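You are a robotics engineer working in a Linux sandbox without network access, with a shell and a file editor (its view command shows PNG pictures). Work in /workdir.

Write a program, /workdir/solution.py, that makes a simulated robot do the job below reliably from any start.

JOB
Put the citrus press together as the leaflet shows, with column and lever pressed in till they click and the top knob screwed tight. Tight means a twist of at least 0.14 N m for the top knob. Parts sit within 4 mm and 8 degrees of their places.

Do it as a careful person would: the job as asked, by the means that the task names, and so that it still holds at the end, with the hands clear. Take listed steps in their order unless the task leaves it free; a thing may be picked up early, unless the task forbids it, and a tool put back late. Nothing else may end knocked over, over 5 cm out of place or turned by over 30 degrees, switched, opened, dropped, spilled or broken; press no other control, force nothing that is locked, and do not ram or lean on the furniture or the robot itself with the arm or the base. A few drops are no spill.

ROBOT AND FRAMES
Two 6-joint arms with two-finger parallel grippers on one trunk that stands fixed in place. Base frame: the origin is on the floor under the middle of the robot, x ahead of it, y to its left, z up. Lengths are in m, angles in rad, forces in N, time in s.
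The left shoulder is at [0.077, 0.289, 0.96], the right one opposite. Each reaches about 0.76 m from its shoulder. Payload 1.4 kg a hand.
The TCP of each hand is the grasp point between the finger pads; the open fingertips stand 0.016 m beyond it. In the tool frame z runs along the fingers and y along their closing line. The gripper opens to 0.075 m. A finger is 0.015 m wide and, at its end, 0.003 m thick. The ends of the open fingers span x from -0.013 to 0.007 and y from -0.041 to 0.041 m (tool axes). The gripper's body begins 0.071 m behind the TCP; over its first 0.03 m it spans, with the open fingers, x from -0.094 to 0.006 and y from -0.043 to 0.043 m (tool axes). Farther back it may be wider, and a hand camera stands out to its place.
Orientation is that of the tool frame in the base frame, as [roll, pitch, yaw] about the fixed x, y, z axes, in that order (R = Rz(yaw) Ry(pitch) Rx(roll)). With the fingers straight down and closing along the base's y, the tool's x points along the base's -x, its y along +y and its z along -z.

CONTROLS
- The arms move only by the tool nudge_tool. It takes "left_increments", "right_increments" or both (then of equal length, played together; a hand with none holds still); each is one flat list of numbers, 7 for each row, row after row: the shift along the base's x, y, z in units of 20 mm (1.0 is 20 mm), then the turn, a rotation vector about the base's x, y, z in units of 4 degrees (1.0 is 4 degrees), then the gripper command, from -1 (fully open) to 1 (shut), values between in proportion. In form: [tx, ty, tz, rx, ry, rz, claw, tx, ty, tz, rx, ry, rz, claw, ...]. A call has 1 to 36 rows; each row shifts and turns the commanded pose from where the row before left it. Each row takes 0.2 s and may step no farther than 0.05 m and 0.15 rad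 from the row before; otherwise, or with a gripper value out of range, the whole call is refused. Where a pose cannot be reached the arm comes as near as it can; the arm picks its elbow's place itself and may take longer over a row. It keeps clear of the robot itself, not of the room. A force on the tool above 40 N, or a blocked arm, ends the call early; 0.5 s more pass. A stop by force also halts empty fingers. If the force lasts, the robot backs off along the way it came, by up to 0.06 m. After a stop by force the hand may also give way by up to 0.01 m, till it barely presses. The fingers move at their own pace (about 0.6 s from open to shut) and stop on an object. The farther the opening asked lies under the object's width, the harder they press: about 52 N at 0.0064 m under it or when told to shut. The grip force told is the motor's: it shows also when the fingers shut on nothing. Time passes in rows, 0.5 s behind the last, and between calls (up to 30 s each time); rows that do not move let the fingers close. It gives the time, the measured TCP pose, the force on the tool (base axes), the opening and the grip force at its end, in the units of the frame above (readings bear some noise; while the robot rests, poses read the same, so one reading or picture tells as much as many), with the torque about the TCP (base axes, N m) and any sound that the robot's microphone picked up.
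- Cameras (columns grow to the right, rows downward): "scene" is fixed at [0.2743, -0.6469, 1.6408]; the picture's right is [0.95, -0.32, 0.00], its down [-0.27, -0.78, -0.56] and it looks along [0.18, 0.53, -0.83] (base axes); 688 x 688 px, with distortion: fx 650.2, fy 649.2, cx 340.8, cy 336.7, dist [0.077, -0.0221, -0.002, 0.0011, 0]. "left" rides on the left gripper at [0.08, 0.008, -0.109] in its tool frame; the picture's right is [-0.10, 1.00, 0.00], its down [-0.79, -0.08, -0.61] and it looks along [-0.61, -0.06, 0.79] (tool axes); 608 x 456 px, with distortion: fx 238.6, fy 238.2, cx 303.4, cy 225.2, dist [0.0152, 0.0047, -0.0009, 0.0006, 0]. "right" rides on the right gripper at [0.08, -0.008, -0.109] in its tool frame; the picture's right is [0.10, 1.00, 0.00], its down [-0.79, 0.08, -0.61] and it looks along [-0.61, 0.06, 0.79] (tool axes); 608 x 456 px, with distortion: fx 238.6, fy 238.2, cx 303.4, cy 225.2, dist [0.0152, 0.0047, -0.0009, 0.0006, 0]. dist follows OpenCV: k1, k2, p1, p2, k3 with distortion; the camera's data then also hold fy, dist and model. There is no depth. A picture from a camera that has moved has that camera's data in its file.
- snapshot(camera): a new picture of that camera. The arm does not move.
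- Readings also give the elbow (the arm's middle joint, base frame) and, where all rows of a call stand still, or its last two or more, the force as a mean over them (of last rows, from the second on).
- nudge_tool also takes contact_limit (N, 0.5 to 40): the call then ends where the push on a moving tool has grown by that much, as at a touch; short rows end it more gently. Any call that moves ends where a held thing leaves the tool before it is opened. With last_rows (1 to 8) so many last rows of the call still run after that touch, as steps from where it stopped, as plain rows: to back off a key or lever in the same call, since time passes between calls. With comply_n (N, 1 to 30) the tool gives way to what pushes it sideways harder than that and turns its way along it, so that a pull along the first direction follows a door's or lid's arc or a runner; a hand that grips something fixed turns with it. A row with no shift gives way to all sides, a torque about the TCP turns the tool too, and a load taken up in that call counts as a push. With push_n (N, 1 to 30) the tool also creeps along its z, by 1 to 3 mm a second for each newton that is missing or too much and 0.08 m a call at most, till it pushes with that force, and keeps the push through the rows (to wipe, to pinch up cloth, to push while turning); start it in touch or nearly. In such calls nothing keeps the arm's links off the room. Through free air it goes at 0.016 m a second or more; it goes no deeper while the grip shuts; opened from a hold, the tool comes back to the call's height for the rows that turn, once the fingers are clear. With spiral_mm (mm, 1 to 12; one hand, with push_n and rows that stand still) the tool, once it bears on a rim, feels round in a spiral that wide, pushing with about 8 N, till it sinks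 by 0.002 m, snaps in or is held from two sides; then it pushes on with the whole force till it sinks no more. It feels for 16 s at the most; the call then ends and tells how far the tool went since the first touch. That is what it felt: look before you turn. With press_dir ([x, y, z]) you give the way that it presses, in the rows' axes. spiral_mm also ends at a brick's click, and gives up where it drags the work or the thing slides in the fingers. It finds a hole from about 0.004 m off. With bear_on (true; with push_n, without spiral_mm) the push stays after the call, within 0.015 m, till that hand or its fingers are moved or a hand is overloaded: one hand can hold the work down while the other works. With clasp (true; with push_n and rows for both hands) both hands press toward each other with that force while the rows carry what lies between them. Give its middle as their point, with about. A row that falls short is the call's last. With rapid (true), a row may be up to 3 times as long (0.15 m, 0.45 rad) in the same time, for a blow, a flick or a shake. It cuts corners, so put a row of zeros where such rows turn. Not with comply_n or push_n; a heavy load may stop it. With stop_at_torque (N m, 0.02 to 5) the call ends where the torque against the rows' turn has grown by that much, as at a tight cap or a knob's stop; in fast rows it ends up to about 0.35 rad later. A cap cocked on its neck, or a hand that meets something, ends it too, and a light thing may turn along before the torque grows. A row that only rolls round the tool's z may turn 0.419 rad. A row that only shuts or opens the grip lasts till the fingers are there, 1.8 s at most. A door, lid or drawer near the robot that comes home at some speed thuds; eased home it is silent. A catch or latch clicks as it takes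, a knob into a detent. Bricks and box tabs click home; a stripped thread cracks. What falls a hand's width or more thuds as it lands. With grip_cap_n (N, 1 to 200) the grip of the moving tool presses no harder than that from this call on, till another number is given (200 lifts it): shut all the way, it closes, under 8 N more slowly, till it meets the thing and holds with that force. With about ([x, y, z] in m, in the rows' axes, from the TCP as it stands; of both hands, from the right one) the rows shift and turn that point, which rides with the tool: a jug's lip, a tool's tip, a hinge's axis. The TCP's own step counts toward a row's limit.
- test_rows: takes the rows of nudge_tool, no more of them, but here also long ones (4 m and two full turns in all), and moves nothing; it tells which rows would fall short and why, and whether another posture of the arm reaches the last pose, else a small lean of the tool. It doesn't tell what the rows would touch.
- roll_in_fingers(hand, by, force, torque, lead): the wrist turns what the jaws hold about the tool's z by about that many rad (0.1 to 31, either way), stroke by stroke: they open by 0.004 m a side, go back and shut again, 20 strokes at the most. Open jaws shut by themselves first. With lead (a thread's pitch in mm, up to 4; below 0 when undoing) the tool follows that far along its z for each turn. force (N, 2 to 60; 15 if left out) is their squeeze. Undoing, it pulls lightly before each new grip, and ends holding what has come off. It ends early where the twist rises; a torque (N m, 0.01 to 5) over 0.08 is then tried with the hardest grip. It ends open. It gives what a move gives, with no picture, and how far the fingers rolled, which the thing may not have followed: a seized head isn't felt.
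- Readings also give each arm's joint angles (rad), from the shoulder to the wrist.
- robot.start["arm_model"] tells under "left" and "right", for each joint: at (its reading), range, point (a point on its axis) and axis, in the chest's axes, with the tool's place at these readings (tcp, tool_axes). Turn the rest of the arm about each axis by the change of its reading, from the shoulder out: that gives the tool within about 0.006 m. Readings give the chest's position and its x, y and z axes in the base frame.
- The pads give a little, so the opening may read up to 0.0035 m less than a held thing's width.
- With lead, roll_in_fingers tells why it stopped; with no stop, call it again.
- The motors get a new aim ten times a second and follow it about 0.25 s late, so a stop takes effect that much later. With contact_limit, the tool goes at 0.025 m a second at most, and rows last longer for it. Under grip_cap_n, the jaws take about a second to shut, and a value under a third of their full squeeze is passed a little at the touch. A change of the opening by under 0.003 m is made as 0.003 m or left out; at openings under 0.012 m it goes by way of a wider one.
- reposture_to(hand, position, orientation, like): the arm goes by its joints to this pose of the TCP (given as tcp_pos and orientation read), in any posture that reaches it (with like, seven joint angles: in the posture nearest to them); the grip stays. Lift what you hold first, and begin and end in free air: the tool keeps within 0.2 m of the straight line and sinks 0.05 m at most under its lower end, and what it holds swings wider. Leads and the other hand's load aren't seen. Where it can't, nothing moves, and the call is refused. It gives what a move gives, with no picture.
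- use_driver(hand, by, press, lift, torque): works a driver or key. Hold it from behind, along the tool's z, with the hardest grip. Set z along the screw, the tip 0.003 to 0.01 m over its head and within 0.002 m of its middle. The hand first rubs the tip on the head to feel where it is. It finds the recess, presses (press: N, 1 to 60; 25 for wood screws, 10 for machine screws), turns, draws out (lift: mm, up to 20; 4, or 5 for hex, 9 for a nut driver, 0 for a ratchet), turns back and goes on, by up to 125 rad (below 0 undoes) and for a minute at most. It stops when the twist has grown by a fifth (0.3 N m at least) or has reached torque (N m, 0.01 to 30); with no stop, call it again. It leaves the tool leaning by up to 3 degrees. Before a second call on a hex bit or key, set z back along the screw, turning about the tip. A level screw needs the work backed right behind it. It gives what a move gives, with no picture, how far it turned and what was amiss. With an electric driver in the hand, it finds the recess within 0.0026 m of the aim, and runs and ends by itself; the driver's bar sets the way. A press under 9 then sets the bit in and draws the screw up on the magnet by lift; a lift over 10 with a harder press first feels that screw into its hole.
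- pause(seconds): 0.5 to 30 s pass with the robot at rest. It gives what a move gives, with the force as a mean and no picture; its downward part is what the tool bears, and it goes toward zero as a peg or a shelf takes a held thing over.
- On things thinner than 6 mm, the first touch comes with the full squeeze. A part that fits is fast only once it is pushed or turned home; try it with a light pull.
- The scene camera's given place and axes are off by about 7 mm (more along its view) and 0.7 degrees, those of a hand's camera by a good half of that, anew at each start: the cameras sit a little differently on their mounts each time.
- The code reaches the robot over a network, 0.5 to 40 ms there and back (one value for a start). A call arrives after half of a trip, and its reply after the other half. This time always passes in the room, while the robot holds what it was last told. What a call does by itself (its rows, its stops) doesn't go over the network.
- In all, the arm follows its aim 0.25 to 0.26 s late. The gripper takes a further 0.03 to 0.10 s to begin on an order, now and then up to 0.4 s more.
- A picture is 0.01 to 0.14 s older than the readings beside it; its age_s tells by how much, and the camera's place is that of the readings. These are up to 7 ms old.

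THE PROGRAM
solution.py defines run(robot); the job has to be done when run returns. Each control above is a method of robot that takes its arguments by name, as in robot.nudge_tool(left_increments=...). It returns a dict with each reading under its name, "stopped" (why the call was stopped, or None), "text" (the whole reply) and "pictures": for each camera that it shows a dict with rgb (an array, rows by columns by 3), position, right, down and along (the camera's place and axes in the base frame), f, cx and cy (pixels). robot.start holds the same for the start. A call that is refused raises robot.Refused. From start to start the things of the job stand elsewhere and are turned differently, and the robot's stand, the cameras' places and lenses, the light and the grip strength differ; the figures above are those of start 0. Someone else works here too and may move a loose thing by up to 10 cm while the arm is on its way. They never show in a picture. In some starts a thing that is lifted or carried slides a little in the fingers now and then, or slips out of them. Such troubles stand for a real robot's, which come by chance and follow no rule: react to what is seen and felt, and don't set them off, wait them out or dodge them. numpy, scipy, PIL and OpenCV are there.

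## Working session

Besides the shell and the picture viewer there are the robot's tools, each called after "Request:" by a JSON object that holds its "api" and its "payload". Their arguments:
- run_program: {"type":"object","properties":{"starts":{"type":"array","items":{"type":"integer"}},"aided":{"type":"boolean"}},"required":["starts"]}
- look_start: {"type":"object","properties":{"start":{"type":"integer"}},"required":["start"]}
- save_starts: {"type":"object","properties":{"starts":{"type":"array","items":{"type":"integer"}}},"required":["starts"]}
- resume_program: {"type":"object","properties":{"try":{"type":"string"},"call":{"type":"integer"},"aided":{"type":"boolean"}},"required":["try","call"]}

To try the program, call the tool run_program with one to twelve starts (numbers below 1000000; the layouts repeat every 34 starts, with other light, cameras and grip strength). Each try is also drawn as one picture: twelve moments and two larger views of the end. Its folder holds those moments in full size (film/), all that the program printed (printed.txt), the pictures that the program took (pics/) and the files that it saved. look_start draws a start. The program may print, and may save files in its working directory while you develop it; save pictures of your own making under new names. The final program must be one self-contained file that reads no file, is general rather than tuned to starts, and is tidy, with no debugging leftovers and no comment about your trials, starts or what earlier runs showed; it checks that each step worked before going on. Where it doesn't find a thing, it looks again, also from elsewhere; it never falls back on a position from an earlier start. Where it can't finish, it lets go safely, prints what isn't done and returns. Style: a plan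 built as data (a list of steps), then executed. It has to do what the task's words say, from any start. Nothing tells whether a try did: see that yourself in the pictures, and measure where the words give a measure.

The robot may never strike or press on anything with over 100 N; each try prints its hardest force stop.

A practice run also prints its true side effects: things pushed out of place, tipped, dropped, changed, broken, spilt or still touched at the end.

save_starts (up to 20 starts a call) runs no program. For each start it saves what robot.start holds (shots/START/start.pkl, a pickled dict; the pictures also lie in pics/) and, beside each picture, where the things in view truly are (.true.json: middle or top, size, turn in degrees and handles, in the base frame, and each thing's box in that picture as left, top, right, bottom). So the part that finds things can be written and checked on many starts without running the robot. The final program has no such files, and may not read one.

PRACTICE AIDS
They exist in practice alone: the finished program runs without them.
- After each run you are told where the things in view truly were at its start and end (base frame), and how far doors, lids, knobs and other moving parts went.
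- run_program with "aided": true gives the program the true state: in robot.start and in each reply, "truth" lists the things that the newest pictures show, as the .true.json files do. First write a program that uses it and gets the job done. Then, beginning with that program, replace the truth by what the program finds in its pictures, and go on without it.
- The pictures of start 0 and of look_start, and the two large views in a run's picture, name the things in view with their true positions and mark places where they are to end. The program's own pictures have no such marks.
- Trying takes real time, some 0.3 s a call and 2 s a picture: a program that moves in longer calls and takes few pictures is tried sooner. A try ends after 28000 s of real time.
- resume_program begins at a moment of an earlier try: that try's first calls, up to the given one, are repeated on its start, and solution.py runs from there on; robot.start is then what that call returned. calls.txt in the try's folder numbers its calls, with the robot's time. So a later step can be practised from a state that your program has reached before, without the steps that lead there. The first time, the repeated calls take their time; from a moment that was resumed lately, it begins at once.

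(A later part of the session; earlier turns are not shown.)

```bash
cd /workdir; ls runs/041_start46/pics | grep png | sed -n 60,100p | tr '\n' ' '; cat src/a_geom.py src/b_view.py | head -520
```

```text
213_right.png 221_right.png 224_right.png 227_right.png 232_right.png 235_right.png 237_right.png 239_left.png 265_scene.png 267_left.png 270_right.png 272_right.png 275_scene.png 277_left.png 279_left.png 281_left.png 283_left.png 286_right.png 289_right.png 291_right.png 293_right.png 295_scene.png 297_left.png 299_left.png 301_left.png 303_left.png 306_right.png 308_right.png 310_right.png 313_right.png 315_scene.png 317_left.png 319_left.png 321_left.png 323_left.png 326_right.png 328_right.png 330_right.png 332_right.png 336_scene.png 338_scene.png import itertools
from contextlib import suppress
from dataclasses import dataclass, replace
from functools import cached_property, lru_cache

import cv2
import numpy as np
from scipy import ndimage
from scipy.spatial import ConvexHull
from scipy.spatial.transform import Rotation

MM = 1e-3
DEG = np.pi / 180
UP = np.array([0.0, 0.0, 1.0])
HANDS = ("left", "right")
TABLE_TOP = 0.74
TABLE_MIDDLE = np.array([(0.25, -0.68), (0.8, 0.42)])


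# ---------------------------------------------------------------- poses

def spin(vector):
    return cv2.Rodrigues(np.asarray(vector, float))[0]


def turn_of(matrix):
    return Rotation.from_matrix(matrix).as_rotvec()


def pose(place=(0, 0, 0), axes=None):
    out = np.eye(4)
    out[:3, 3] = place
    if axes is not None:
        out[:3, :3] = axes
    return out


def rot_x(angle):
    return pose(axes=spin((angle, 0, 0)))


def rot_y(angle):
    return pose(axes=spin((0, angle, 0)))


def rot_z(angle):
    return pose(axes=spin((0, 0, angle)))


def shift(x=0.0, y=0.0, z=0.0):
    return pose((x, y, z))


def inv(T):
    return pose(-T[:3, :3].T @ T[:3, 3], T[:3, :3].T)


def carry(T, points):
    return np.asarray(points) @ T[:3, :3].T + T[:3, 3]


def nudged(T, twist):
    """T shifted by twist[:3] and turned about its own origin by twist[3:], both in the outer axes."""
    return pose(T[:3, 3] + twist[:3], spin(twist[3:]) @ T[:3, :3])


def twist_between(A, B):
    return np.r_[B[:3, 3] - A[:3, 3], turn_of(B[:3, :3] @ A[:3, :3].T)]


def gap(A, B):
    twist = twist_between(A, B)
    return np.linalg.norm(twist[:3]), np.linalg.norm(twist[3:])


def heading(T):
    return np.arctan2(T[1, 0], T[0, 0])


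def wrap(angle):
    return (angle + np.pi) % (2 * np.pi) - np.pi


def skew(v):
    return np.array([[0, -v[2], v[1]], [v[2], 0, -v[0]], [-v[1], v[0], 0]])


def unit(v):
    return v / (np.linalg.norm(v, axis=-1, keepdims=True) + 1e-15)


# ---------------------------------------------------------------- meshes (built in mm)

def oblong(half_x, half_y, radius, z, x=0.0, y=0.0, facets=3):
    quarter = np.linspace(0, np.pi / 2, facets + 1)
    ring = [(x + sx * (half_x - radius) + radius * np.cos(a), y + sy * (half_y - radius) + radius * np.sin(a), z)
            for k, (sx, sy) in enumerate(((1, 1), (-1, 1), (-1, -1), (1, -1))) for a in quarter + k * np.pi / 2]
    return np.array(ring)


def lathe(profile, x=0.0, y=0.0, facets=36):
    a = np.arange(facets) * 2 * np.pi / facets
    return [np.c_[x + r * np.cos(a), y + r * np.sin(a), np.full(facets, float(z))] for r, z in profile]


def wire(radius, gauge, turns, low, high):
    around, run = np.arange(8) * np.pi / 4, np.linspace(0, 1, int(20 * turns) + 1)
    out = radius + gauge * np.cos(around)
    return [np.c_[out * np.cos(a), out * np.sin(a), z - gauge * np.sin(around)]
            for a, z in zip(run * turns * 2 * np.pi, low + run * (high - low))]


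def bevelled(half_x, half_y, radius, low, high, bevel, x=0.0, y=0.0, facets=3, foot=None):
    """The rings of a block's outer wall, from the bottom up, with rounded upper and lower edges."""
    foot = bevel if foot is None else foot
    a = np.array([0, 0.5, 1]) * np.pi / 2
    steps = [(foot * (1 - np.sin(t)), low + foot * (1 - np.cos(t))) for t in a] if foot else [(0, low)]
    steps += [(bevel * (1 - np.cos(t)), high - bevel * (1 - np.sin(t))) for t in a]
    return [oblong(half_x - d, half_y - d, max(radius - d, 0.3), z, x, y, facets) for d, z in steps]


def capped(rings):
    return [0 * rings[0] + rings[0].mean(0)] + rings + [0 * rings[-1] + rings[-1].mean(0)]


def sleeve(half, bore, radius, low, high, bevel, foot=None, half_y=None):
    hole = [oblong(bore, bore, 0, z) for z in (high, low)]
    return hole[1:] + bevelled(half, half_y or half, radius, low, high, bevel, foot=foot) + hole


class Mesh:
    """Closed surfaces, each lofted through a list of rings. The coarser their grain, the longer a stretch makes an edge;
    a fold shows as a line where its cosine is under `fold`."""

    def __init__(self, *lofts, grain=1, fold=0.62):
        self.grain, points, faces = grain, [], []
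        for rings in lofts:
            n, first = len(rings[0]), sum(map(len, points))
            k = np.arange(n)
            for i in range(len(rings) - 1):
                a, b = first + i * n + k, first + i * n + (k + 1) % n
                faces += [np.c_[a, b, b + n], np.c_[a, b + n, a + n]]
            points += list(rings)
        self.points = np.vstack(points) * MM
        _, index, back = np.unique(np.round(self.points, 7) + 0.0, axis=0, return_index=True, return_inverse=True)
        faces = index[back.ravel()][np.vstack(faces)]
        corners = self.points[faces]
        normals = np.cross(corners[:, 1] - corners[:, 0], corners[:, 2] - corners[:, 0])
        area = np.linalg.norm(normals, axis=1)
        keep = area > 1e-11
        self.faces, self.normals, self.area = faces[keep], unit(normals[keep]), area[keep] / 2
        sides = np.sort(self.faces[:, [0, 1, 1, 2, 2, 0]].reshape(-1, 2), axis=1)
        order = np.lexsort(sides.T)
        twin = np.flatnonzero((sides[order][1:] == sides[order][:-1]).all(1))
        beside = np.c_[order[twin], order[twin + 1]] // 3
        bend = (self.normals[beside[:, 0]] * self.normals[beside[:, 1]]).sum(1)
        bent = bend < 0.99995
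        self.edges, self.beside, self.crease = sides[order[twin]][bent], beside[bent], bend[bent] < fold
        self.low, self.high = self.points.min(0), self.points.max(0)
        self.centre = (self.low + self.high) / 2
        self.radius = np.linalg.norm(self.points - self.centre, axis=1).max()

    def facing(self, eye):
        return ((eye - self.points[self.faces[:, 0]]) * self.normals).sum(1) > 0

    def contour(self, eye):
        """The edges that draw a line as seen from the eye: outlines and sharp creases."""
        front = self.facing(eye)[self.beside]
        return self.edges[(front[:, 0] != front[:, 1]) | (front[:, 0] & self.crease)]

    def hides(self, eye, points, slack=0.6 * MM):
        """Which of the points lie behind this mesh as seen from the eye."""
        rays = points - eye
        length = np.linalg.norm(rays, axis=1)
        rays = rays / length[:, None]
        near = np.linalg.norm(np.cross(rays, self.centre - eye), axis=1) < self.radius
        hidden = np.zeros(len(points), bool)
        front = self.facing(eye)
        if near.any() and front.any():
            corners = self.points[self.faces[front]] - eye
            inside = np.ones((near.sum(), front.sum()), bool)
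            for i in range(3):
                inside &= rays[near] @ unit(np.cross(corners[:, i], corners[:, (i + 1) % 3])).T < -1e-7
            ray, face = np.nonzero(inside)
            ray, normals = np.flatnonzero(near)[ray], self.normals[front][face]
            reach = (corners[face, 0] * normals).sum(1) / (rays[ray] * normals).sum(1)
            hidden[ray[(reach > 0) & (reach < length[ray] - slack)]] = True
        return hidden


class Solid:
    """The distance from a body given by lofts of level rings, looked up in a grid."""

    def __init__(self, lofts, cell=1.0, margin=16.0):
        corners = np.vstack([ring for rings in lofts for ring in rings])
        low, high = corners.min(0) - margin, corners.max(0) + margin
        filled = np.zeros(np.ceil((high - low) / cell).astype(int) + 1, bool)
        for level in range(filled.shape[2]):
            z = low[2] + level * cell + 0.013
            for rings in lofts:
                layer = np.zeros(filled.shape[:2], np.uint8)
                for a, b in zip(rings, rings[1:]):
                    if (a[0, 2] < z) != (b[0, 2] < z):
                        cut = a + (b - a) * (z - a[0, 2]) / (b[0, 2] - a[0, 2])
                        outline = np.round(((cut - low)[:, 1::-1] * 3 / cell + 1) * 16).astype(np.int32)
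                        fine = np.zeros(3 * np.array(layer.shape), np.uint8)
                        layer ^= cv2.fillPoly(fine, [outline], 1, shift=4)[1::3, 1::3]
                filled[..., level] |= layer > 0
        cells = ndimage.distance_transform_edt(~filled) - 0.5
        self.grid, self.low, self.cell = (cells * cell * MM).astype(np.float32), low * MM, cell * MM

    def distance(self, points):
        cells = (points - self.low) / self.cell
        inside = np.clip(cells, 0, np.array(self.grid.shape) - 1)
        i, j, k = np.moveaxis((inside + 0.5).astype(int), -1, 0)
        return self.grid[i, j, k] + 0.8 * self.cell * np.linalg.norm(cells - inside, axis=-1)


# ---------------------------------------------------------------- pictures

ORANGE, RED, BLACK, GREY, PAPER, NOT_WOOD = range(6)


def ramp(value, low, high):
    return np.clip((value - low) / (high - low), 0, 1)


class View:
    """One picture with its lens, and the edge maps drawn from it."""

    def __init__(self, camera, picture):
        self.camera = camera
        rgb = np.asarray(picture["rgb"], np.float32)
        self.height, self.width = rgb.shape[:2]
        self.focal = np.array([picture["f"], picture.get("fy", picture["f"])])
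        self.middle = np.array([picture["cx"], picture["cy"]])
        self.lens = np.asarray(picture.get("dist", np.zeros(5)), float)
        u, _, vt = np.linalg.svd(np.array([picture[k] for k in ("right", "down", "along")]).T)
        self.told = pose(picture["position"], u @ vt)
        self.pose = self.told
        self.blocked = np.full((self.height, self.width), 9.0, np.float32)
        r, g, b = np.moveaxis(np.log(rgb + 22), 2, 0)
        chroma = cv2.GaussianBlur(np.dstack([2.2 * (r - g), 1.2 * (g - b)]), (0, 0), 0.8)
        self.tones = np.dstack([cv2.GaussianBlur(0.4 * r + 0.45 * g + 0.15 * b, (0, 0), 0.55), chroma])
        self.light = cv2.GaussianBlur(((rgb + 14) / 269) ** 2.4, (0, 0), 0.55)
        self.maps, self.posture = {}, None

    def pixels(self, local):
        depth = np.maximum(local[..., 2], 0.01)
        x, y = local[..., 0] / depth, local[..., 1] / depth
        k1, k2, p1, p2, k3 = self.lens
        r2 = np.minimum(x * x + y * y, 2.8 if self.camera != "scene" else 1.0)
        gain = 1 + r2 * (k1 + r2 * (k2 + r2 * k3))
        bent = np.stack([x * gain + 2 * p1 * x * y + p2 * (r2 + 2 * x * x),
                         y * gain + p1 * (r2 + 2 * y * y) + 2 * p2 * x * y], -1)
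        return bent * self.focal + self.middle

    def project(self, points):
        return self.pixels(carry(inv(self.pose), points))

    def depth(self, points):
        return (points - self.pose[:3, 3]) @ self.pose[:3, 2]

    def on_table(self):
        """Where each pixel's ray meets the level of the table top."""
        grid = np.dstack(np.meshgrid(np.arange(self.width), np.arange(self.height))).astype(float)
        flat = (grid - self.middle) / self.focal
        for _ in range(3):
            flat -= (self.pixels(np.dstack([flat, np.ones(flat.shape[:2])])) - grid) / self.focal
        rays = flat @ self.pose[:3, :2].T + self.pose[:3, 2]
        return self.pose[:2, 3] + rays[..., :2] * (TABLE_TOP - self.pose[2, 3]) / np.minimum(rays[..., 2:], -0.01)

    def cells(self, pixels):
        return np.moveaxis(np.round(np.clip(pixels, 0, [self.width - 1, self.height - 1])).astype(int), -1, 0)

    def shows(self, points, border=3):
        pixels, depth = self.project(points), self.depth(points)
        u, v = self.cells(pixels)
        inside = ((pixels >= border) & (pixels < [self.width - border, self.height - border])).all(-1)
        return inside & (depth > 0.02) & (depth < self.blocked[v, u])

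    def block(self, pieces, balls):
        """Note how far one sees at each pixel before the robot's own meshes and balls are in the way."""
        patches = []
        for mesh, T in pieces:
            corners = carry(T, mesh.points)[mesh.faces]
            depth = self.depth(corners)
            ahead = depth.max(1) > 0.012
            patches += zip(depth[ahead].min(1), self.project(corners[ahead]))
        around = np.arange(12) * np.pi / 6
        for centre, radius in zip(*balls):
            ray = unit(centre - self.pose[:3, 3])
            side = unit(np.cross(ray, self.pose[:3, 1] + 0.01))
            if self.depth(centre) > radius:
                rim = centre + 1.1 * radius * (np.outer(np.cos(around), side) + np.outer(np.sin(around), np.cross(ray, side)))
                patches.append((self.depth(centre) - radius, self.project(rim)))
        self.blocked[:] = 9.0
        for depth, outline in sorted(patches, key=lambda patch: -patch[0]):
            cv2.fillConvexPoly(self.blocked, np.round(np.clip(outline, -3000, 3000)).astype(np.int32), float(depth))
        self.blocked = cv2.erode(self.blocked, cv2.getStructuringElement(cv2.MORPH_ELLIPSE, (7, 7)))

    @cached_property
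    def tints(self):
        """How far each pixel belongs to each colour class, judged against the wood around it."""
        spots = self.on_table()
        free = (self.blocked > 8).astype(np.float32)
        sample = self.tones[((spots > TABLE_MIDDLE[0]) & (spots < TABLE_MIDDLE[1])).all(2) & (free > 0)][::5]
        sample = sample[(sample[:, 1] > 0.12) & (sample[:, 1] < 0.75) & (sample[:, 2] > 0.15)]
        if len(sample) < 100:
            return None
        wood = np.median(sample, 0)
        for width in (0.2, 0.15, 0.15):
            like = np.exp(-0.5 * (((sample - wood) / [2 * width, width, width]) ** 2).sum(1))
            wood = like @ sample / like.sum()
        for reach in (40, 14):
            like = (np.exp(-0.5 * (((self.tones - wood) / [0.22, 0.09, 0.09]) ** 2).sum(2)) * free).astype(np.float32)
            wood = ((cv2.GaussianBlur(self.tones * like[..., None], (0, 0), reach) + 0.02 * wood)
                    / (cv2.GaussianBlur(like, (0, 0), reach)[..., None] + 0.02))
        bright, red, yellow = np.moveaxis(self.tones - wood, 2, 0)
        odd = ramp(np.sqrt((bright / 0.2) ** 2 + (red / 0.12) ** 2 + (yellow / 0.1) ** 2), 0.6, 1.4)
        warm, orange = ramp(red, 0.2, 0.45), ramp(yellow - 0.1 * red, -0.04, 0.04)
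        return np.dstack([warm * orange, warm * (1 - orange), (1 - warm) * ramp(-bright, 0.3, 0.65), (1 - warm) * odd,
                          ramp(bright, -0.1, 0.15) * ramp(-red, 0.1, 0.2), odd]).astype(np.float16)

    def clear_of(self, pieces):
        """The pixels that show none of these meshes."""
        covered = np.zeros((self.height, self.width), np.uint8)
        for mesh, T in pieces:
            corners = carry(T, mesh.points)[mesh.faces[mesh.facing(carry(inv(T), self.pose[:3, 3]))]]
            for outline in np.round(np.clip(self.project(corners[self.depth(corners).min(1) > 0.012]), -3000, 3000)):
                cv2.fillConvexPoly(covered, outline.astype(np.int32), 1)
        return cv2.dilate(covered, np.ones((5, 5), np.uint8)) == 0

    def edge_maps(self, spread):
        """How clearly an edge runs past each pixel, for eight directions of its normal."""
        if 0 not in self.maps:
            gx, gy = (cv2.Sobel(self.tones, cv2.CV_32F, *d) / 8 for d in ((1, 0), (0, 1)))
            xx, xy, yy = (cv2.GaussianBlur((a * b).sum(2), (0, 0), 0.6) for a, b in ((gx, gx), (gx, gy), (gy, gy)))
            size = np.sqrt((xx - yy) ** 2 + 4 * xy * xy) + 1e-9
            clear = size / (size + 0.035 ** 2) * size / (xx + yy + 1e-9)
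            self.maps[0] = np.stack([
                (255 * clear * np.maximum(((xx - yy) * np.cos(a) + 2 * xy * np.sin(a)) / size, 0) ** 2).astype(np.uint8)
                for a in np.arange(8) * np.pi / 4])
        if spread not in self.maps:
            disc = cv2.getStructuringElement(cv2.MORPH_ELLIPSE, (2 * spread + 1,) * 2)
            self.maps[spread] = np.stack([cv2.GaussianBlur(cv2.dilate(m, disc), (0, 0), 0.7 * spread)
                                          for m in self.maps[0]])
        return self.maps[spread]

    def trace(self, mesh, T, covers=(), spacing=3.0):
        """Points along the lines that the mesh at pose T draws in this picture, as a Trace."""
        eye = carry(inv(T), self.pose[:3, 3])
        edges = mesh.contour(eye)
        ends = self.project(carry(T, mesh.points[edges]))
        length = np.minimum(np.linalg.norm(ends[:, 1] - ends[:, 0], axis=1), 900) + 1e-9
        total = np.cumsum(length)
        run = np.arange(spacing / 2, total[-1] if len(total) else 0, spacing)
        which = np.searchsorted(total, run)
        part = 1 - (total[which] - run) / length[which]
        edges = edges[which]
        a, b = mesh.points[edges[:, 0]], mesh.points[edges[:, 1]]
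        trace = Trace(points=a + (b - a) * part[:, None], along=unit(b - a), edges=edges, part=part)
        world = carry(T, trace.points)
        keep = self.shows(world)
        for cover, at in [(mesh, T), *covers]:
            if keep.any():
                back = inv(at)
                keep[keep] = ~cover.hides(carry(back, self.pose[:3, 3]), carry(back, world[keep]))
        return trace.only(keep)

    def place(self, trace, T):
        """A trace's pixels and edge normals, and how the pixels move with a twist of the mesh about T's origin."""
        world = carry(T, trace.points)
        local = carry(inv(self.pose), world)
        pixels = self.pixels(local)
        slope = np.stack([(self.pixels(local + d) - pixels) / 1e-5 for d in self.pose[:3, :3] * 1e-5], -1)
        along = unit(np.einsum("nij,nj->ni", slope, trace.along @ T[:3, :3].T))
        return pixels, along[:, ::-1] * [1, -1], np.dstack([slope, np.cross((world - T[:3, 3])[:, None], slope)])

    def strength(self, pixels, normals, spread):
        """How clearly an edge with the given normal runs within the spread of each pixel."""
        bins = np.round(np.arctan2(normals[..., 1], normals[..., 0]) * 8 / np.pi).astype(int) % 8
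        u, v = self.cells(pixels)
        return self.edge_maps(spread)[bins, v, u] / 255

    def crossings(self, pixels, normals, reach, width=1):
        """The edges met along each normal, in a band of some width: their offsets in pixels and their clearness (four each)."""
        steps = np.arange(-reach - 2.5, reach + 2.6, 0.5)
        line = pixels[:, None] + steps[:, None] * normals[:, None]
        along = (normals[:, ::-1] * [1, -1])[:, None]
        band, light = (np.array([cv2.remap(layer, (line + 1.2 * k * along).astype(np.float32), None, cv2.INTER_CUBIC,
                                           borderMode=cv2.BORDER_REPLICATE) for k in range(-width, width + 1)])
                       for layer in (self.tones, self.light))
        mean, light = band.mean(0)[:, 3:-3], light.mean(0)
        rise = np.linalg.norm(mean[:, 2:] - mean[:, :-2], axis=2)
        slant = np.linalg.norm(band[-width:].mean(0) - band[:width].mean(0), axis=2)[:, 5:-5] / (1.2 * width + 1.2)
        mid = rise[:, 1:-1]
        clear = mid ** 2 / (mid ** 2 + 0.04 ** 2) * np.exp(-3 * (slant / (mid + 1e-6)) ** 2) * np.minimum(mid / 0.25, 1) ** 0.3
        clear *= (mid > rise[:, :-2]) & (mid >= rise[:, 2:]) & (mid > 0.015)
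        best = np.argsort(-clear, axis=1)[:, :4]
        clear = np.take_along_axis(clear, best, 1)
        return np.where(clear > 0, steps[0] + 0.5 * steepest(light, best + 5), 0), clear


def steepest(light, near):
    """Where profiles of linear light are steepest near the given samples. A lens blurs in linear light, so edges lie there."""
    rows, window = np.arange(len(light))[:, None, None], near[..., None] + np.arange(-4, 5)
    slope = light[rows, window + 1] - light[rows, window - 1]
    slope = (slope * (slope[:, :, 4] / (light[rows[..., 0], near] + 0.01) ** 2)[:, :, None]).sum(-1)
    left, mid, right = slope[..., :-2], slope[..., 1:-1], slope[..., 2:]
    peak = (mid >= left) & (mid >= right)
    places = np.arange(-3, 4) + np.where(peak, 0.5 * (left - right) / np.minimum(left - 2 * mid + right, -1e-12), 9)
    place = np.take_along_axis(places, abs(places).argmin(-1)[..., None], -1)[..., 0]
    return near + np.where(peak.any(-1), place, np.sign(right - left)[..., 3])


class Trace:
    def __init__(self, **columns):
        self.__dict__.update(columns)

    def __len__(self):
        return len(self.points)

    def only(self, keep):
        return Trace(**{name: column[keep] for name, column in self.__dict__.items()})


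def matched(offsets, clear, width):
    """For each point the likeliest offset and its weight, for a model that is right to within the width."""
    vote = clear * np.exp(-0.5 * (offsets / width) ** 2)
    best = vote.argmax(1)[:, None]
    return np.take_along_axis(offsets, best, 1)[:, 0], vote.max(1) / (vote.sum(1) + 0.12)


def lever_arm(offset):
    """Turns a twist about one point into the same twist about a point at this offset from it."""
    return np.block([[np.eye(3), -skew(offset)], [np.zeros((3, 3)), np.eye(3)]])


def spread_of(shifts, turns):
    return np.diag(np.r_[np.broadcast_to(shifts, 3) * MM, np.broadcast_to(turns, 3) * DEG] ** 2)


class Fit:
    """The twist that lays a mesh's lines onto a picture's edges, given where the mesh is expected and how surely."""

    def __init__(self, view, mesh, T, doubt, covers=()):
        self.view, self.mesh, self.expected, self.doubt, self.covers = view, mesh, T, doubt, covers
        self.twist, self.left, self.support, self.surprise, self.seen = np.zeros(6), doubt, 0.0, 0.0, 0
        self.prior = np.linalg.inv(doubt)
        self.trace = view.trace(mesh, T, covers)
        if len(self.trace) < 12:
            return
        self.seen = len(self.trace)
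        pixels, normals, motion = view.place(self.trace, T)
        across = np.einsum("ni,nij->nj", normals, motion)
        blur = np.sqrt(np.percentile(np.einsum("ni,ij,nj->n", across, doubt, across), 85))
        starts = self.guesses(pixels, normals, motion, blur) if blur > 1.3 else [self.twist]
        tries = [self.refined(twist, self.trace, (2.0, 1.2, 0.8)) for twist in starts]
        twist = max(tries, key=lambda one: one[2] - self.penalty(one[0]))[0]
        self.trace = view.trace(mesh, nudged(T, twist), covers, 2.5)
        self.seen = len(self.trace)
        if self.seen >= 12:
            self.twist, self.left, self.support = self.refined(twist, self.trace, (1.2, 0.9, 0.8, 0.8))
            self.surprise = np.sqrt(self.twist @ self.prior @ self.twist)

    @property
    def pose(self):
        return nudged(self.expected, self.twist)

    def penalty(self, twists):
        return 0.006 * np.einsum("...i,ij,...j->...", twists, self.prior, twists)

    def guesses(self, pixels, normals, motion, blur):
        """A few twists to start from, found by drawing ever closer round the best of many."""
        chance = np.random.default_rng(0)
        some = slice(None, None, 1 + len(pixels) // 150)
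        root = np.linalg.cholesky(self.doubt)
        kept, scale = np.zeros((1, 6)), 1.5
        while True:
            count = 4000 if blur * scale > 12 else 900
            twists = np.vstack([kept, kept[chance.integers(len(kept), size=count)] + scale * chance.normal(size=(count, 6)) @ root.T])
            moved = pixels[some] + np.einsum("nij,kj->kni", motion[some], twists)
            spread = max(k for k in (1, 2, 3, 5) if k <= max(blur * scale / 3.5, 1))
            order = np.argsort(self.penalty(twists) - self.view.strength(moved, normals[some], spread).mean(1))[:250]
            chosen = [order[0]]
            for k in order:
                apart = np.sqrt((((moved[chosen] - moved[k]) * normals[some]).sum(2) ** 2).mean(1))
                if apart.min() > 0.9 * spread and len(chosen) < 8:
                    chosen.append(k)
            kept, scale = twists[chosen], scale / 2.6
            if blur * scale < 1.2:
                return [np.zeros(6), *kept[:4]]

    def refined(self, twist, trace, widths):
        centre = carry(self.expected, trace.points.mean(0))
        away = centre - self.view.pose[:3, 3]
        floor = spread_of(0.1 + 0.4 * np.linalg.norm(away), 0.15)
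        floor[:3, :3] += np.outer(away, away) * 0.004 ** 2
        back = lever_arm(self.expected[:3, 3] - centre)
        for width in widths:
            pixels, normals, motion = self.view.place(trace, nudged(self.expected, twist))
            offsets, clear = self.view.crossings(pixels, normals, int(2 * width + 1.5), self.mesh.grain)
            miss, weight = matched(offsets, clear, width)
            rows = np.einsum("ni,nij->nj", normals, motion)
            weighted = rows.T * weight / (1.5 * max(width, 1) ** 2)
            soften = np.linalg.inv(np.eye(6) + weighted @ rows @ back @ floor @ back.T)
            left = np.linalg.inv(self.prior + soften @ weighted @ rows)
            twist = left @ soften @ weighted @ (miss + rows @ twist)
        return twist, (left + left.T) / 2, (clear * np.exp(-0.5 * (offsets / 0.9) ** 2)).max(1).mean()
```

```bash
cd /workdir; python -c "
import cv2,numpy as np
R='runs/041_start46/pics/'
ims=[cv2.imread(R+n) for n in ('267_left.png','270_right.png','272_right.png')]
s=cv2.imread(R+'265_scene.png')[150:606,40:648]
cv2.imwrite('v/a.png',np.vstack([np.hstack([s,ims[0]]),np.hstack(ims[1:])]))
"; cat src/c_hand.py src/d_arm.py; cat dev/lib.py; cat dev/t9.py
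```

```text
# ---------------------------------------------------------------- the gripper as the cameras see it

def finger_loft(side, carries_slide, opening=0.0):
    """One finger in the tool frame; its sections are z, inner y, outer y and rear x."""
    root = [(-67.5, 5.2, 22.8, -85), (-48.9, 3.7, 22.8, -75)] if carries_slide else [
        (-60.5, 5.2, 25, -85), (-52.3, 5.1, 24.9, -75)]
    rings = []
    for z, inner, outer, rear in root + [(-30, 1.63, 15.35, -45.3), (-10.6, 0.53, 7.28, -28.9), (16, -0.36, 2.6, -5.2)]:
        ring = np.array([(6.8, inner, z), (6.8, outer, z), (rear, outer if z < -55 else inner + 2.6, z), (rear, inner, z)])
        rings.append(((ring + (0, opening / 2, 0)) * [1, side, 1])[::side])
    return capped(rings)


@lru_cache(None)
def gripper_meshes(hand, opening):
    """The fingers at an opening in mm, and the rest of the gripper."""
    side = 1 if hand == "left" else -1
    blocks = [(8, 19.9, -1.4, side * (opening / 2 - 14.9), -75.5, -62.4), (40, 40.2, -41.2, 2.9 * side, -110, -68.9),
              (48, 48, -46, 0, -105, -72)]
    return (Mesh(*(finger_loft(s, s == side, opening) for s in (-1, 1))),
            Mesh(*(capped([oblong(hx, hy, 0, z, x, y, facets=1) for z in heights]) for hx, hy, x, y, *heights in blocks)))


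# ---------------------------------------------------------------- the arms' geometry

SHOULDER = {"left": np.array([0.06, 0.3, 0.96]), "right": np.array([0.06, -0.3, 0.96])}
UPPER_ARM, FOREARM, FOREARM_BEND, WRIST = 0.264, np.hypot(0.245, 0.06), np.arctan2(0.245, 0.06), 0.074
FLANGE = np.array([0.044, 0.0, 0.1663])
JOINT_LOW = np.array([-2.0, -1.2, 0.46, -1.536, -1.536, -2.059])
JOINT_HIGH = np.array([2.0, 2.059, 3.054, 1.536, 1.536, 2.059])
LENS = np.array([0.08, 0.0, -0.109])
FULL_OPEN = 0.075


def turning(axis, angle):
    c, s = np.cos(angle), np.sin(angle)
    out = np.zeros(np.shape(angle) + (3, 3))
    i, j = (axis + 1) % 3, (axis + 2) % 3
    out[..., axis, axis], out[..., i, i], out[..., j, j], out[..., j, i], out[..., i, j] = 1, c, c, s, -s
    return out


def skeleton(hand, q):
    """For joint angles of any batch shape: the places of shoulder, elbow and wrist joints, two link axes and the tool."""
    q = np.moveaxis(np.asarray(q, float), -1, 0)
    swing = turning(2, q[0])
    fore = q[1] + q[2] - np.pi / 2
    pitched = swing @ turning(1, fore + q[3])

    def leaning(angle):
        return swing[..., 0] * np.sin(angle)[..., None] + UP * np.cos(angle)[..., None]

    shoulder = SHOULDER[hand] + 0.02 * swing[..., 0]
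    elbow = shoulder + UPPER_ARM * leaning(q[1])
    wrist = elbow + FOREARM * leaning(fore + FOREARM_BEND)
    knuckle = wrist + WRIST * pitched[..., 0]
    tool = np.zeros(q.shape[1:] + (4, 4))
    tool[..., :3, :3] = pitched @ turning(2, q[4]) @ turning(0, q[5]) @ turning(1, np.pi / 2)
    tool[..., :3, 3], tool[..., 3, 3] = knuckle + tool[..., :3, :3] @ FLANGE, 1
    return shoulder, elbow, wrist, knuckle, leaning(fore), pitched[..., 2], tool


def forward(hand, q):
    return skeleton(hand, q)[-1]


def backward(hand, tool):
    """The joint angles for tool poses of any batch shape; NaN where the arm is too short."""
    axes = tool[..., :3, :3]
    x, y, z = np.moveaxis(tool[..., :3, 3] - axes @ FLANGE - SHOULDER[hand], -1, 0)
    swing = np.arctan2(y, x)
    local = turning(2, -swing) @ axes
    yaw = np.arcsin(np.clip(local[..., 1, 2], -1, 1))
    pitch = np.arctan2(-local[..., 2, 2], local[..., 0, 2])
    roll = np.arctan2(local[..., 1, 0], local[..., 1, 1])
    out, up = np.hypot(x, y) - 0.02 - WRIST * np.cos(pitch), z + WRIST * np.sin(pitch)
    cosine = (out * out + up * up - UPPER_ARM ** 2 - FOREARM ** 2) / (2 * UPPER_ARM * FOREARM)
    bend = np.arccos(np.where(abs(cosine) <= 1, cosine, np.nan))
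    lift = np.arctan2(out, up) - np.arctan2(FOREARM * np.sin(bend), UPPER_ARM + FOREARM * np.cos(bend))
    elbow = bend - FOREARM_BEND + np.pi / 2
    return np.stack([swing, lift, elbow, wrap(pitch - lift - elbow + np.pi / 2), yaw, roll], -1)


def leeway(q):
    """How far the tightest joint is from its stop; negative where the pose can't be taken."""
    return np.nan_to_num(np.minimum(q - JOINT_LOW, JOINT_HIGH - q).min(-1), nan=-1.0)


def jacobian(hand, q):
    tools = forward(hand, q + np.vstack([np.zeros(6), np.eye(6) * 1e-5]))
    return np.array([twist_between(tools[0], T) for T in tools[1:]]).T / 1e-5


def aimed(azimuth, tilt):
    """Tool axes with the fingers down, leaning out by the tilt toward the azimuth; the camera is on the near side."""
    return turning(2, azimuth) @ turning(1, -np.asarray(tilt)) * [-1, 1, -1]


def placed(tool, points):
    """Points given in the tool frame, for tool poses of any batch shape."""
    return points @ np.swapaxes(tool[..., :3, :3], -1, -2) + tool[..., None, :3, 3]


def link_balls(hand, q):
    """Balls that cover the links from the shoulder to the gripper's motor: centres and radii."""
    shoulder, elbow, wrist, knuckle, fore, yaw_axis, tool = skeleton(hand, q)
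    crook = elbow + 0.055 * fore
    balls = [(shoulder + (elbow - shoulder) * u, 0.045) for u in np.linspace(0, 1, 7)]
    balls += [(crook + (wrist - crook) * u, 0.04) for u in np.linspace(0, 1, 7)]
    balls += [(knuckle + yaw_axis * d, 0.039) for d in (0.0, 0.035, 0.07)] + [((wrist + knuckle) / 2 + yaw_axis * 0.035, 0.042)]
    balls += [(knuckle + tool[..., :3, 2] * d, 0.037) for d in (0.025, 0.05)]
    return np.stack([c for c, _ in balls], -2), np.array([r for _, r in balls])


def holding_torques(hand, q, load):
    """What gravity asks of the joints, with a load in kg at the fingers."""
    shoulder, elbow, wrist, knuckle, _, yaw_axis, tool = skeleton(hand, q)
    pitch_axis = turning(2, q[..., 0])[..., 1]
    masses = [(1.3, (shoulder + elbow) / 2), (1.0, (elbow + wrist) / 2), (0.5, (wrist + knuckle) / 2),
              (0.9, knuckle + 0.056 * tool[..., :3, 2]), (load, tool[..., :3, 3])]
    torques = [sum(m * (np.cross(at - joint, -9.81 * UP) * axis).sum(-1) for m, at in masses[i:]) for i, (joint, axis)
               in enumerate([(shoulder, pitch_axis), (elbow, pitch_axis), (wrist, pitch_axis), (knuckle, yaw_axis)])]
    return np.stack([0 * torques[0], *torques, 0 * torques[0]], -1)


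def nominal_mount(hand):
    side = 1 if hand == "left" else -1
    along = unit(np.array([-0.6093, -0.0598 * side, 0.7907]))
    down = unit(np.cross(along, (-0.0976 * side, 0.9952, 0)))
    return pose(LENS + (0, 0.008 * side, 0), np.c_[np.cross(down, along), down, along])


def finger_outline(z):
    """At a depth along the fingers (mm): the rear edge's x, and how far the inner and outer faces stand off."""
    depths = (-67, -49, -42, -30, -11, 16)
    return (np.interp(z, depths, values) for values in
            ((-93, -93, -70, -49, -27.6, -5.4), (5.2, 4.2, 3.5, 2.3, 0.5, 0), (25, 24, 20.4, 15.3, 7.3, 2.6)))


def finger_points(depths):
    points = []
    for z in depths:
        rear, inner, outer = finger_outline(z)
        for u in np.linspace(0, 1, 4 if z > 8 else 6 if z > -8 else 8):
            points += [(6.8 + u * (rear - 6.8), y, z) for y in (inner, outer + u * (inner + 2.6 - outer))]
    return np.array(points) * MM


@lru_cache(None)
def gripper_balls(opening, fine):
    """Points on the fingers, the gripper's body and its camera in the tool frame, and a radius for each."""
    finger = finger_points((16, 12.5, 9, 5, 1, -3, -8, -13, -19, -26, -34, -42, -49, -60) if fine else (16, 2, -25, -49))
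    finger = (finger if fine else finger[np.r_[0:2, 6:10, 18:22, 34:38, 50:52]]) + (0, opening / 2, 0)
    wide = max(0.043, opening / 2 + 0.025)
    body = [(x, y, -0.071) for x in np.linspace(-0.094, 0.006, 11 if fine else 3) for y in np.linspace(-0.043, 0.043, 11 if fine else 7)]
    body += [(x, y, z) for x in (-0.094, -0.044, 0.006) for y in (-wide, -0.02, 0, 0.02, wide) for z in (-0.075, -0.101)[:1 + fine]]
    mount = nominal_mount("left")
    camera = carry(mount, list(itertools.product((-0.011, 0.011), (-0.011, 0.011), (-0.025, -0.003))))
    camera = np.vstack([camera, camera * (1, -1, 1)])
    bar = [(x, 0, -0.124) for x in np.linspace(0, 0.085, 7)]
    points = np.vstack([finger, finger * (1, -1, 1), body, camera, bar])
    return points, np.r_[np.zeros(len(points) - 23), np.full(16, 0.003), np.full(7, 0.009)]
import sys,glob,pickle
sys.path.insert(0,'/workdir/dev')
for f in sorted(glob.glob('/workdir/src/*.py')): exec(compile(open(f).read(),f,'exec'))
_vi=View.__init__
def _v(s,c,p): _vi(s,c,p); s.rgb=np.asarray(p['rgb'],np.uint8)
View.__init__=_v
def log(*a): print(*a)
np.set_printoptions(precision=2,suppress=True,linewidth=170)
def draw(view,items,sc=2,crop=None):
    im=cv2.resize(view.rgb[...,::-1].astype(np.uint8),None,fx=sc,fy=sc,interpolation=cv2.INTER_CUBIC)
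    for u,col in items:
        for p in u: cv2.circle(im,tuple(np.round(((p+0.5)*sc-0.5)*4).astype(int)),2,col,-1,cv2.LINE_AA,2)
    if crop is not None:
        x0,y0,x1,y1=[int(c*sc) for c in crop]; im=np.pad(im,((900,900),(900,900),(0,0)))[y0+900:y1+900,x0+900:x1+900]
    return np.ascontiguousarray(im)
def sheet(ims,cols,name='/workdir/v/a.png'):
    H=max(i.shape[0] for i in ims); W=max(i.shape[1] for i in ims)
    ims=[np.pad(i,((0,H-i.shape[0]),(0,W-i.shape[1]),(0,0))) for i in ims]
    while len(ims)%cols: ims.append(ims[0]*0)
    cv2.imwrite(name,np.vstack([np.hstack(ims[i:i+cols]) for i in range(0,len(ims),cols)]))
def label(im,s): cv2.putText(im,str(s),(3,14),0,0.5,(0,255,0),1); return im
import json,time,hashlib,os
import cadm
NAME={k:(v if v!='ring' else 'ring arm') for k,v in cadm.NAME.items()}
def layout(s):
    T={}
    for f in glob.glob(f'/workdir/shots/{s}/pics/*.true.json'):
        for t in json.load(open(f))['things']:
            if t['name'] in NAME: T[NAME[t['name']]]=cadm.truepose(t)
    T.setdefault('leaflet',pickle.load(open('/workdir/dev/leaf.pkl','rb'))[s])
    return T
def cached():
    key=open('/workdir/dev/gkey').read().strip(); f=f'/workdir/dev/gr_{key}.pkl'
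    if not os.path.exists(f): pickle.dump({n:p.grasps for n,p in PARTS.items() if p.pinches},open(f,'wb'))
    for n,g in pickle.load(open(f,'rb')).items(): PARTS[n].__dict__['grasps']=g
def azt(T): 
    z=T[:3,2]; x=-T[:3,0]; y=T[:3,1]; out=np.cross(y,UP); return round(np.arctan2(out[1],out[0])/DEG),round(np.arctan2(z@unit(out),-z[2])/DEG)

def state(f):
    cam,rgb,focal,middle,lens,told,b,op,truth=pickle.load(open(f,'rb'))
    v=View(cam,dict(rgb=rgb,f=focal[0],fy=focal[1],cx=middle[0],cy=middle[1],dist=lens,position=told[:3,3],right=told[:3,0],down=told[:3,1],along=told[:3,2]))
    B=Belief(); arms=b.pop('arms'); B.__dict__.update(b)
    for h in HANDS: B.arms[h].__dict__.update(arms[h])
    r=Rig.__new__(Rig); r.belief=B; r.reply={h+'_opening':op[h] for h in HANDS}; r.mask(v); return r,v,truth
def tw(A,B): t=twist_between(A,B); return np.r_[t[:3]*1e3,t[3:]/DEG]
from lib import *
import resource
cached()
def world(s):
    B=Belief(); L=layout(s)
    for h in HANDS: B.moved(h,PARKED[h])
    for n,T in L.items(): B.put(n,T,np.eye(6))
    area=cv2.convexHull(np.vstack([carry(B.pose(n),PARTS[n].hull)[:,:2] for n in PARTS if n!='leaflet']).astype(np.float32))[:,0]
    return B,area
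def tell(n,leg): return f'{n} {leg.hand[0]}{leg.cost:.1f}{"" if leg.final else "T"}'+(f' sk{leg.skew/DEG:.0f}' if leg.skew else '')+(' side' if not leg.final and abs(leg.goal[2,2]-PARTS[n].rest[2,2])>.5 else '')
if __name__=='__main__':
  for s in map(int,sys.argv[1:]):
    B,area=world(s); out=[]; t=time.time(); seat=lambda n:B.pose('base')@PARTS[n].seat
    for k,st in enumerate(STEPS[1:],1):
        n=st.part; W=Ways(B,n,seat(n),st.rise,area,coming=[(PARTS[x.part],seat(x.part)) for x in STEPS[:k]])
        if W.gets_cut_off():
            leg=W.best(False); out.append('STAGE '+(tell(n,leg) if leg else n+' none'))
            if leg: B.put(n,leg.goal,np.eye(6))
    for st in STEPS:
        n=st.part; W=Ways(B,n,seat(n),st.rise,area); leg=W.best()
        if leg is None:
            out.append(n+' NONE:'+' '.join(h[0]+('p' if len(cheapest_grasps(W.price,[W.sources[i]])[0]) else '-')+('g' if len(cheapest_grasps(W.price,[W.sinks[i]])[0]) else '-') for i,h in enumerate(HANDS)))
        elif leg.cost>3.5 or not leg.final: out.append(tell(n,leg))
        B.put(n,seat(n),np.eye(6))
    print(s,' | '.join(out),'(%ds %dMB)'%(time.time()-t,resource.getrusage(0).ru_maxrss//1024),flush=True)
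```

View /workdir/v/a.png

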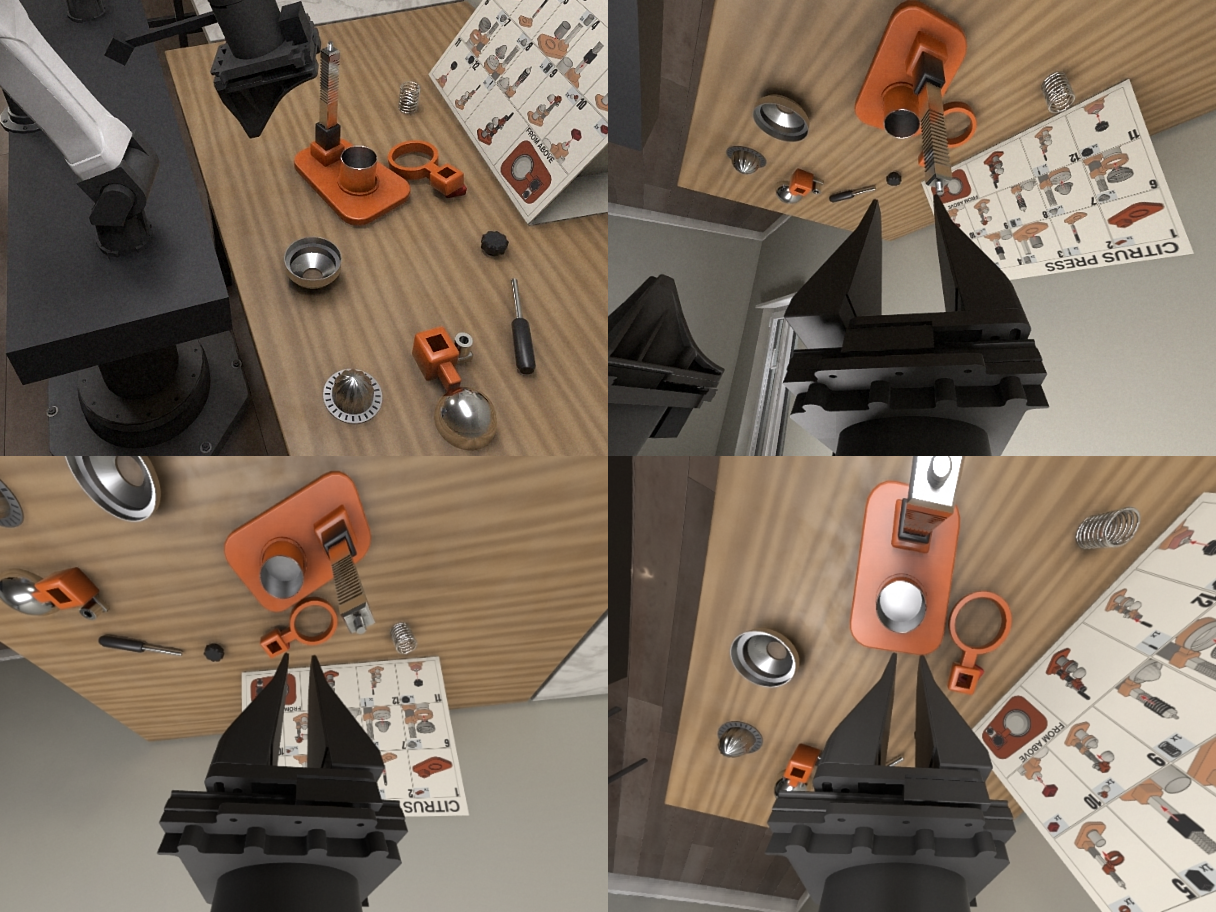

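```bash
cd /workdir; python -c "
import cv2,numpy as np
R='runs/041_start46/'
ims=[cv2.imread(R+'o/'+n) for n in ('0204_right.jpg','0206_right.jpg','0208_right.jpg','0210_left.jpg')]
ims=[cv2.resize(i,None,fx=0.66,fy=0.66,interpolation=cv2.INTER_AREA) for i in ims]
cv2.imwrite('v/a.png',np.vstack([np.hstack(ims[:2]),np.hstack(ims[2:])]))
"; awk '$1>=204 && $1<=240' runs/041_start46/moves.txt | cut -c1-200; grep -n -i "left the tool" -B2 -A6 runs/041_start46/calls.txt | cut -c1-200 | head -30
```

```text
205 205 r 28 [ 0.174  0.276  1.374  1.146  0.072 -0.274] dq [ -2.4 -18.9   7.1  -9.4  10.3   6.2] F [ 2.6  0.4 -0.7 -0.1 -0.1 -0. ] op 6.5 
207 207 r 2 [ 0.178  0.237  1.495  1.038  0.075 -0.274] dq [ -0.4 -18.   -3.5 -12.   15.6  11.2] F [ 3.   0.4  0.7 -0.2 -0.   0. ] op 6.5 
209 209 l 21 [-1.128  0.151  1.704  0.354  0.587 -0.386] dq [-4.1  8.3 -0.9 -9.   3.4  0.6] F [ 0.5  0.2  0.1  0.1  0.  -0. ] op 33.6 
211 211 r 1 [ 0.178  0.228  1.527  1.003  0.091 -0.303] dq [  0.  -11.8 -10.6  -3.7  16.2   4.4] F [ 3.4 -0.1  0.2 -0.2  0.1 -0. ] op 6.5 
212 212 r 1 [ 0.174  0.236  1.517  1.016  0.098 -0.298] dq [ 3.5 -5.9 -8.8 -3.  12.6  8.9] F [-5.2 -0.7 -5.1 -0.2 -0.1  0. ] op 6.5 
213 213 r 1 [ 0.18   0.239  1.515  1.014  0.097 -0.297] dq [  0.8 -10.3  -2.9  -7.   11.5   8.8] F [ 5.5  0.3  0.8 -0.1  0.1 -0. ] op 6.5 
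214 214 r 3 [ 0.177  0.236  1.532  0.998  0.096 -0.289] dq [  1.2 -16.6  -1.3 -10.5   9.8   2.5] F [ 2.3  0.7  0.2 -0.1  0.   0. ] op 6.5 
215 215 r 2 [ 0.178  0.231  1.543  0.993  0.098 -0.291] dq [ 0.8 -6.3  0.5  4.3  7.2 -2.2] F [ 1.9  0.7  0.3 -0.1  0.1 -0. ] op 6.5 
216 216 r 2 [ 0.178  0.233  1.551  0.991  0.096 -0.288] dq [-0.3  6.5 -1.5 11.4  5.2 -6.3] F [ 2.4  0.6  1.3 -0.   0.  -0.1] op 6.5 
217 217 r 6 [ 0.177  0.234  1.558  0.983  0.096 -0.289] dq [-1.1  6.3 -0.6  3.6  5.6 -3. ] F [-0.6 -0.9 -0.6  0.1  0.   0.1] op 6.5 
218 218 r 8 [ 0.177  0.235  1.561  0.98   0.098 -0.289] dq [ 0.6 -2.5  6.7 -1.3  4.4  0. ] F [-1.3 -0.6  0.3  0.1  0.1  0. ] op 6.5 
219 219 r 1 [ 0.178  0.223  1.576  0.96   0.099 -0.294] dq [  0.6  -5.2  -0.5 -15.6   1.7  -0.1] F [ 2.7 -0.3  2.3  0.1  0.1  0.1] op 6.3 
220 220 r 5 [ 0.174  0.223  1.652  0.871  0.113 -0.294] dq [  5.3  10.3  15.9 -25.  -13.3   2. ] F [ 0.6 -2.1  5.3  0.4  0.3  0.2] op 7.4 
221 221 r 2 [ 0.172  0.234  1.637  0.9    0.109 -0.277] dq [  8.8  20.    6.9  15.9 -11.9   0.2] F [ 2.1 -3.8  4.   0.5  0.1  0.1] op 7.4 
222 222 r 10 [ 0.169  0.244  1.638  0.909  0.113 -0.273] dq [  6.1  16.3  13.8  13.3 -12.5 -10.1] F [ 0.2 -1.2  4.5  0.5  0.2  0. ] op 7.8 
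223 223 r 14 [ 0.169  0.256  1.665  0.897  0.121 -0.268] dq [  9.2  11.6  15.8  28.8 -16.2 -14. ] F [ 0.9 -2.   2.3  0.5  0.2 -0.1] op 8.4 
224 224 r 4 [ 0.176  0.225  1.738  0.767  0.129 -0.275] dq [  3.7  14.   14.5 -16.4 -25.7 -12.4] F [ 0.7 -1.   4.8  0.4  0.3  0.1] op 8.7 
225 225 r 2 [ 0.178  0.241  1.714  0.819  0.113 -0.252] dq [  8.6  20.6   1.4  14.5 -15.9  -3.9] F [-0.4 -2.5  3.3  0.5  0.2  0.1] op 8.7 
226 226 r 10 [ 0.178  0.254  1.717  0.83   0.12  -0.255] dq [  2.9  11.7  11.8   8.3 -15.8 -11.9] F [-1.  -2.2  2.9  0.4  0.2  0. ] op 8.9 
227 228 r 14 [ 0.187  0.26   1.765  0.822  0.132 -0.272] dq [ -1.6  14.1  -0.5  15.3 -21.5   1.5] F [-0.2 -0.2 -1.4  0.  -0.  -0. ] op 0.0 stopped in row 4 (right hand): the held thing left the tool;
231 231 r 1 [ 0.187  0.256  1.756  0.822  0.132 -0.273] dq [-0.4 -6.4 -0.8 -4.8  1.6  1.2] F [ 0.7  0.3  0.4 -0.   0.  -0. ] op 14.1 
232 232 l 21 [ 0.35  -0.451  1.901  1.401 -0.001  0.   ] dq [ 2.4 -3.8  1.   3.2 -3.8  3. ] F [ 0.7 -1.  -0.2  0.1 -0.   0. ] op 33.6 
233 233 r 12 [-0.355 -0.454  1.889  1.395  0.001 -0.005] dq [ 2.9 -5.8  3.8  4.  -5.4  8. ] F [ 1.   0.3 -0.5  0.   0.   0. ] op 14.1 
235 235 l 20 [-1.013  0.491  0.993  1.17   0.168 -0.259] dq [-0.6  7.2 -7.  -3.   1.4 -2. ] F [-0.7  0.8  0.7  0.   0.  -0.1] op 33.6 
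237 237 l 20 [ 0.355 -0.453  1.899  1.402 -0.004  0.009] dq [-2.3 -2.4  2.6  2.2 -0.2 -5.3] F [ 0.1 -0.9  0.3  0.  -0.   0.1] op 33.6 
238 238 r 12 [ 0.369  0.345  1.25   1.403 -0.081  0.617] dq [  3.2  11.4 -14.8   6.1  -4.3   0.6] F [-1.  -1.1 -0.9  0.  -0.   0. ] op 14.1 
240 240 r 12 [0.07  0.514 1.316 1.368 0.197 1.189] dq [-2.8  4.2 -3.3  2.7  3.1  5.9] F [-1.4  0.9 -0.3 -0.  -0.   0. ] op 14.1 
```

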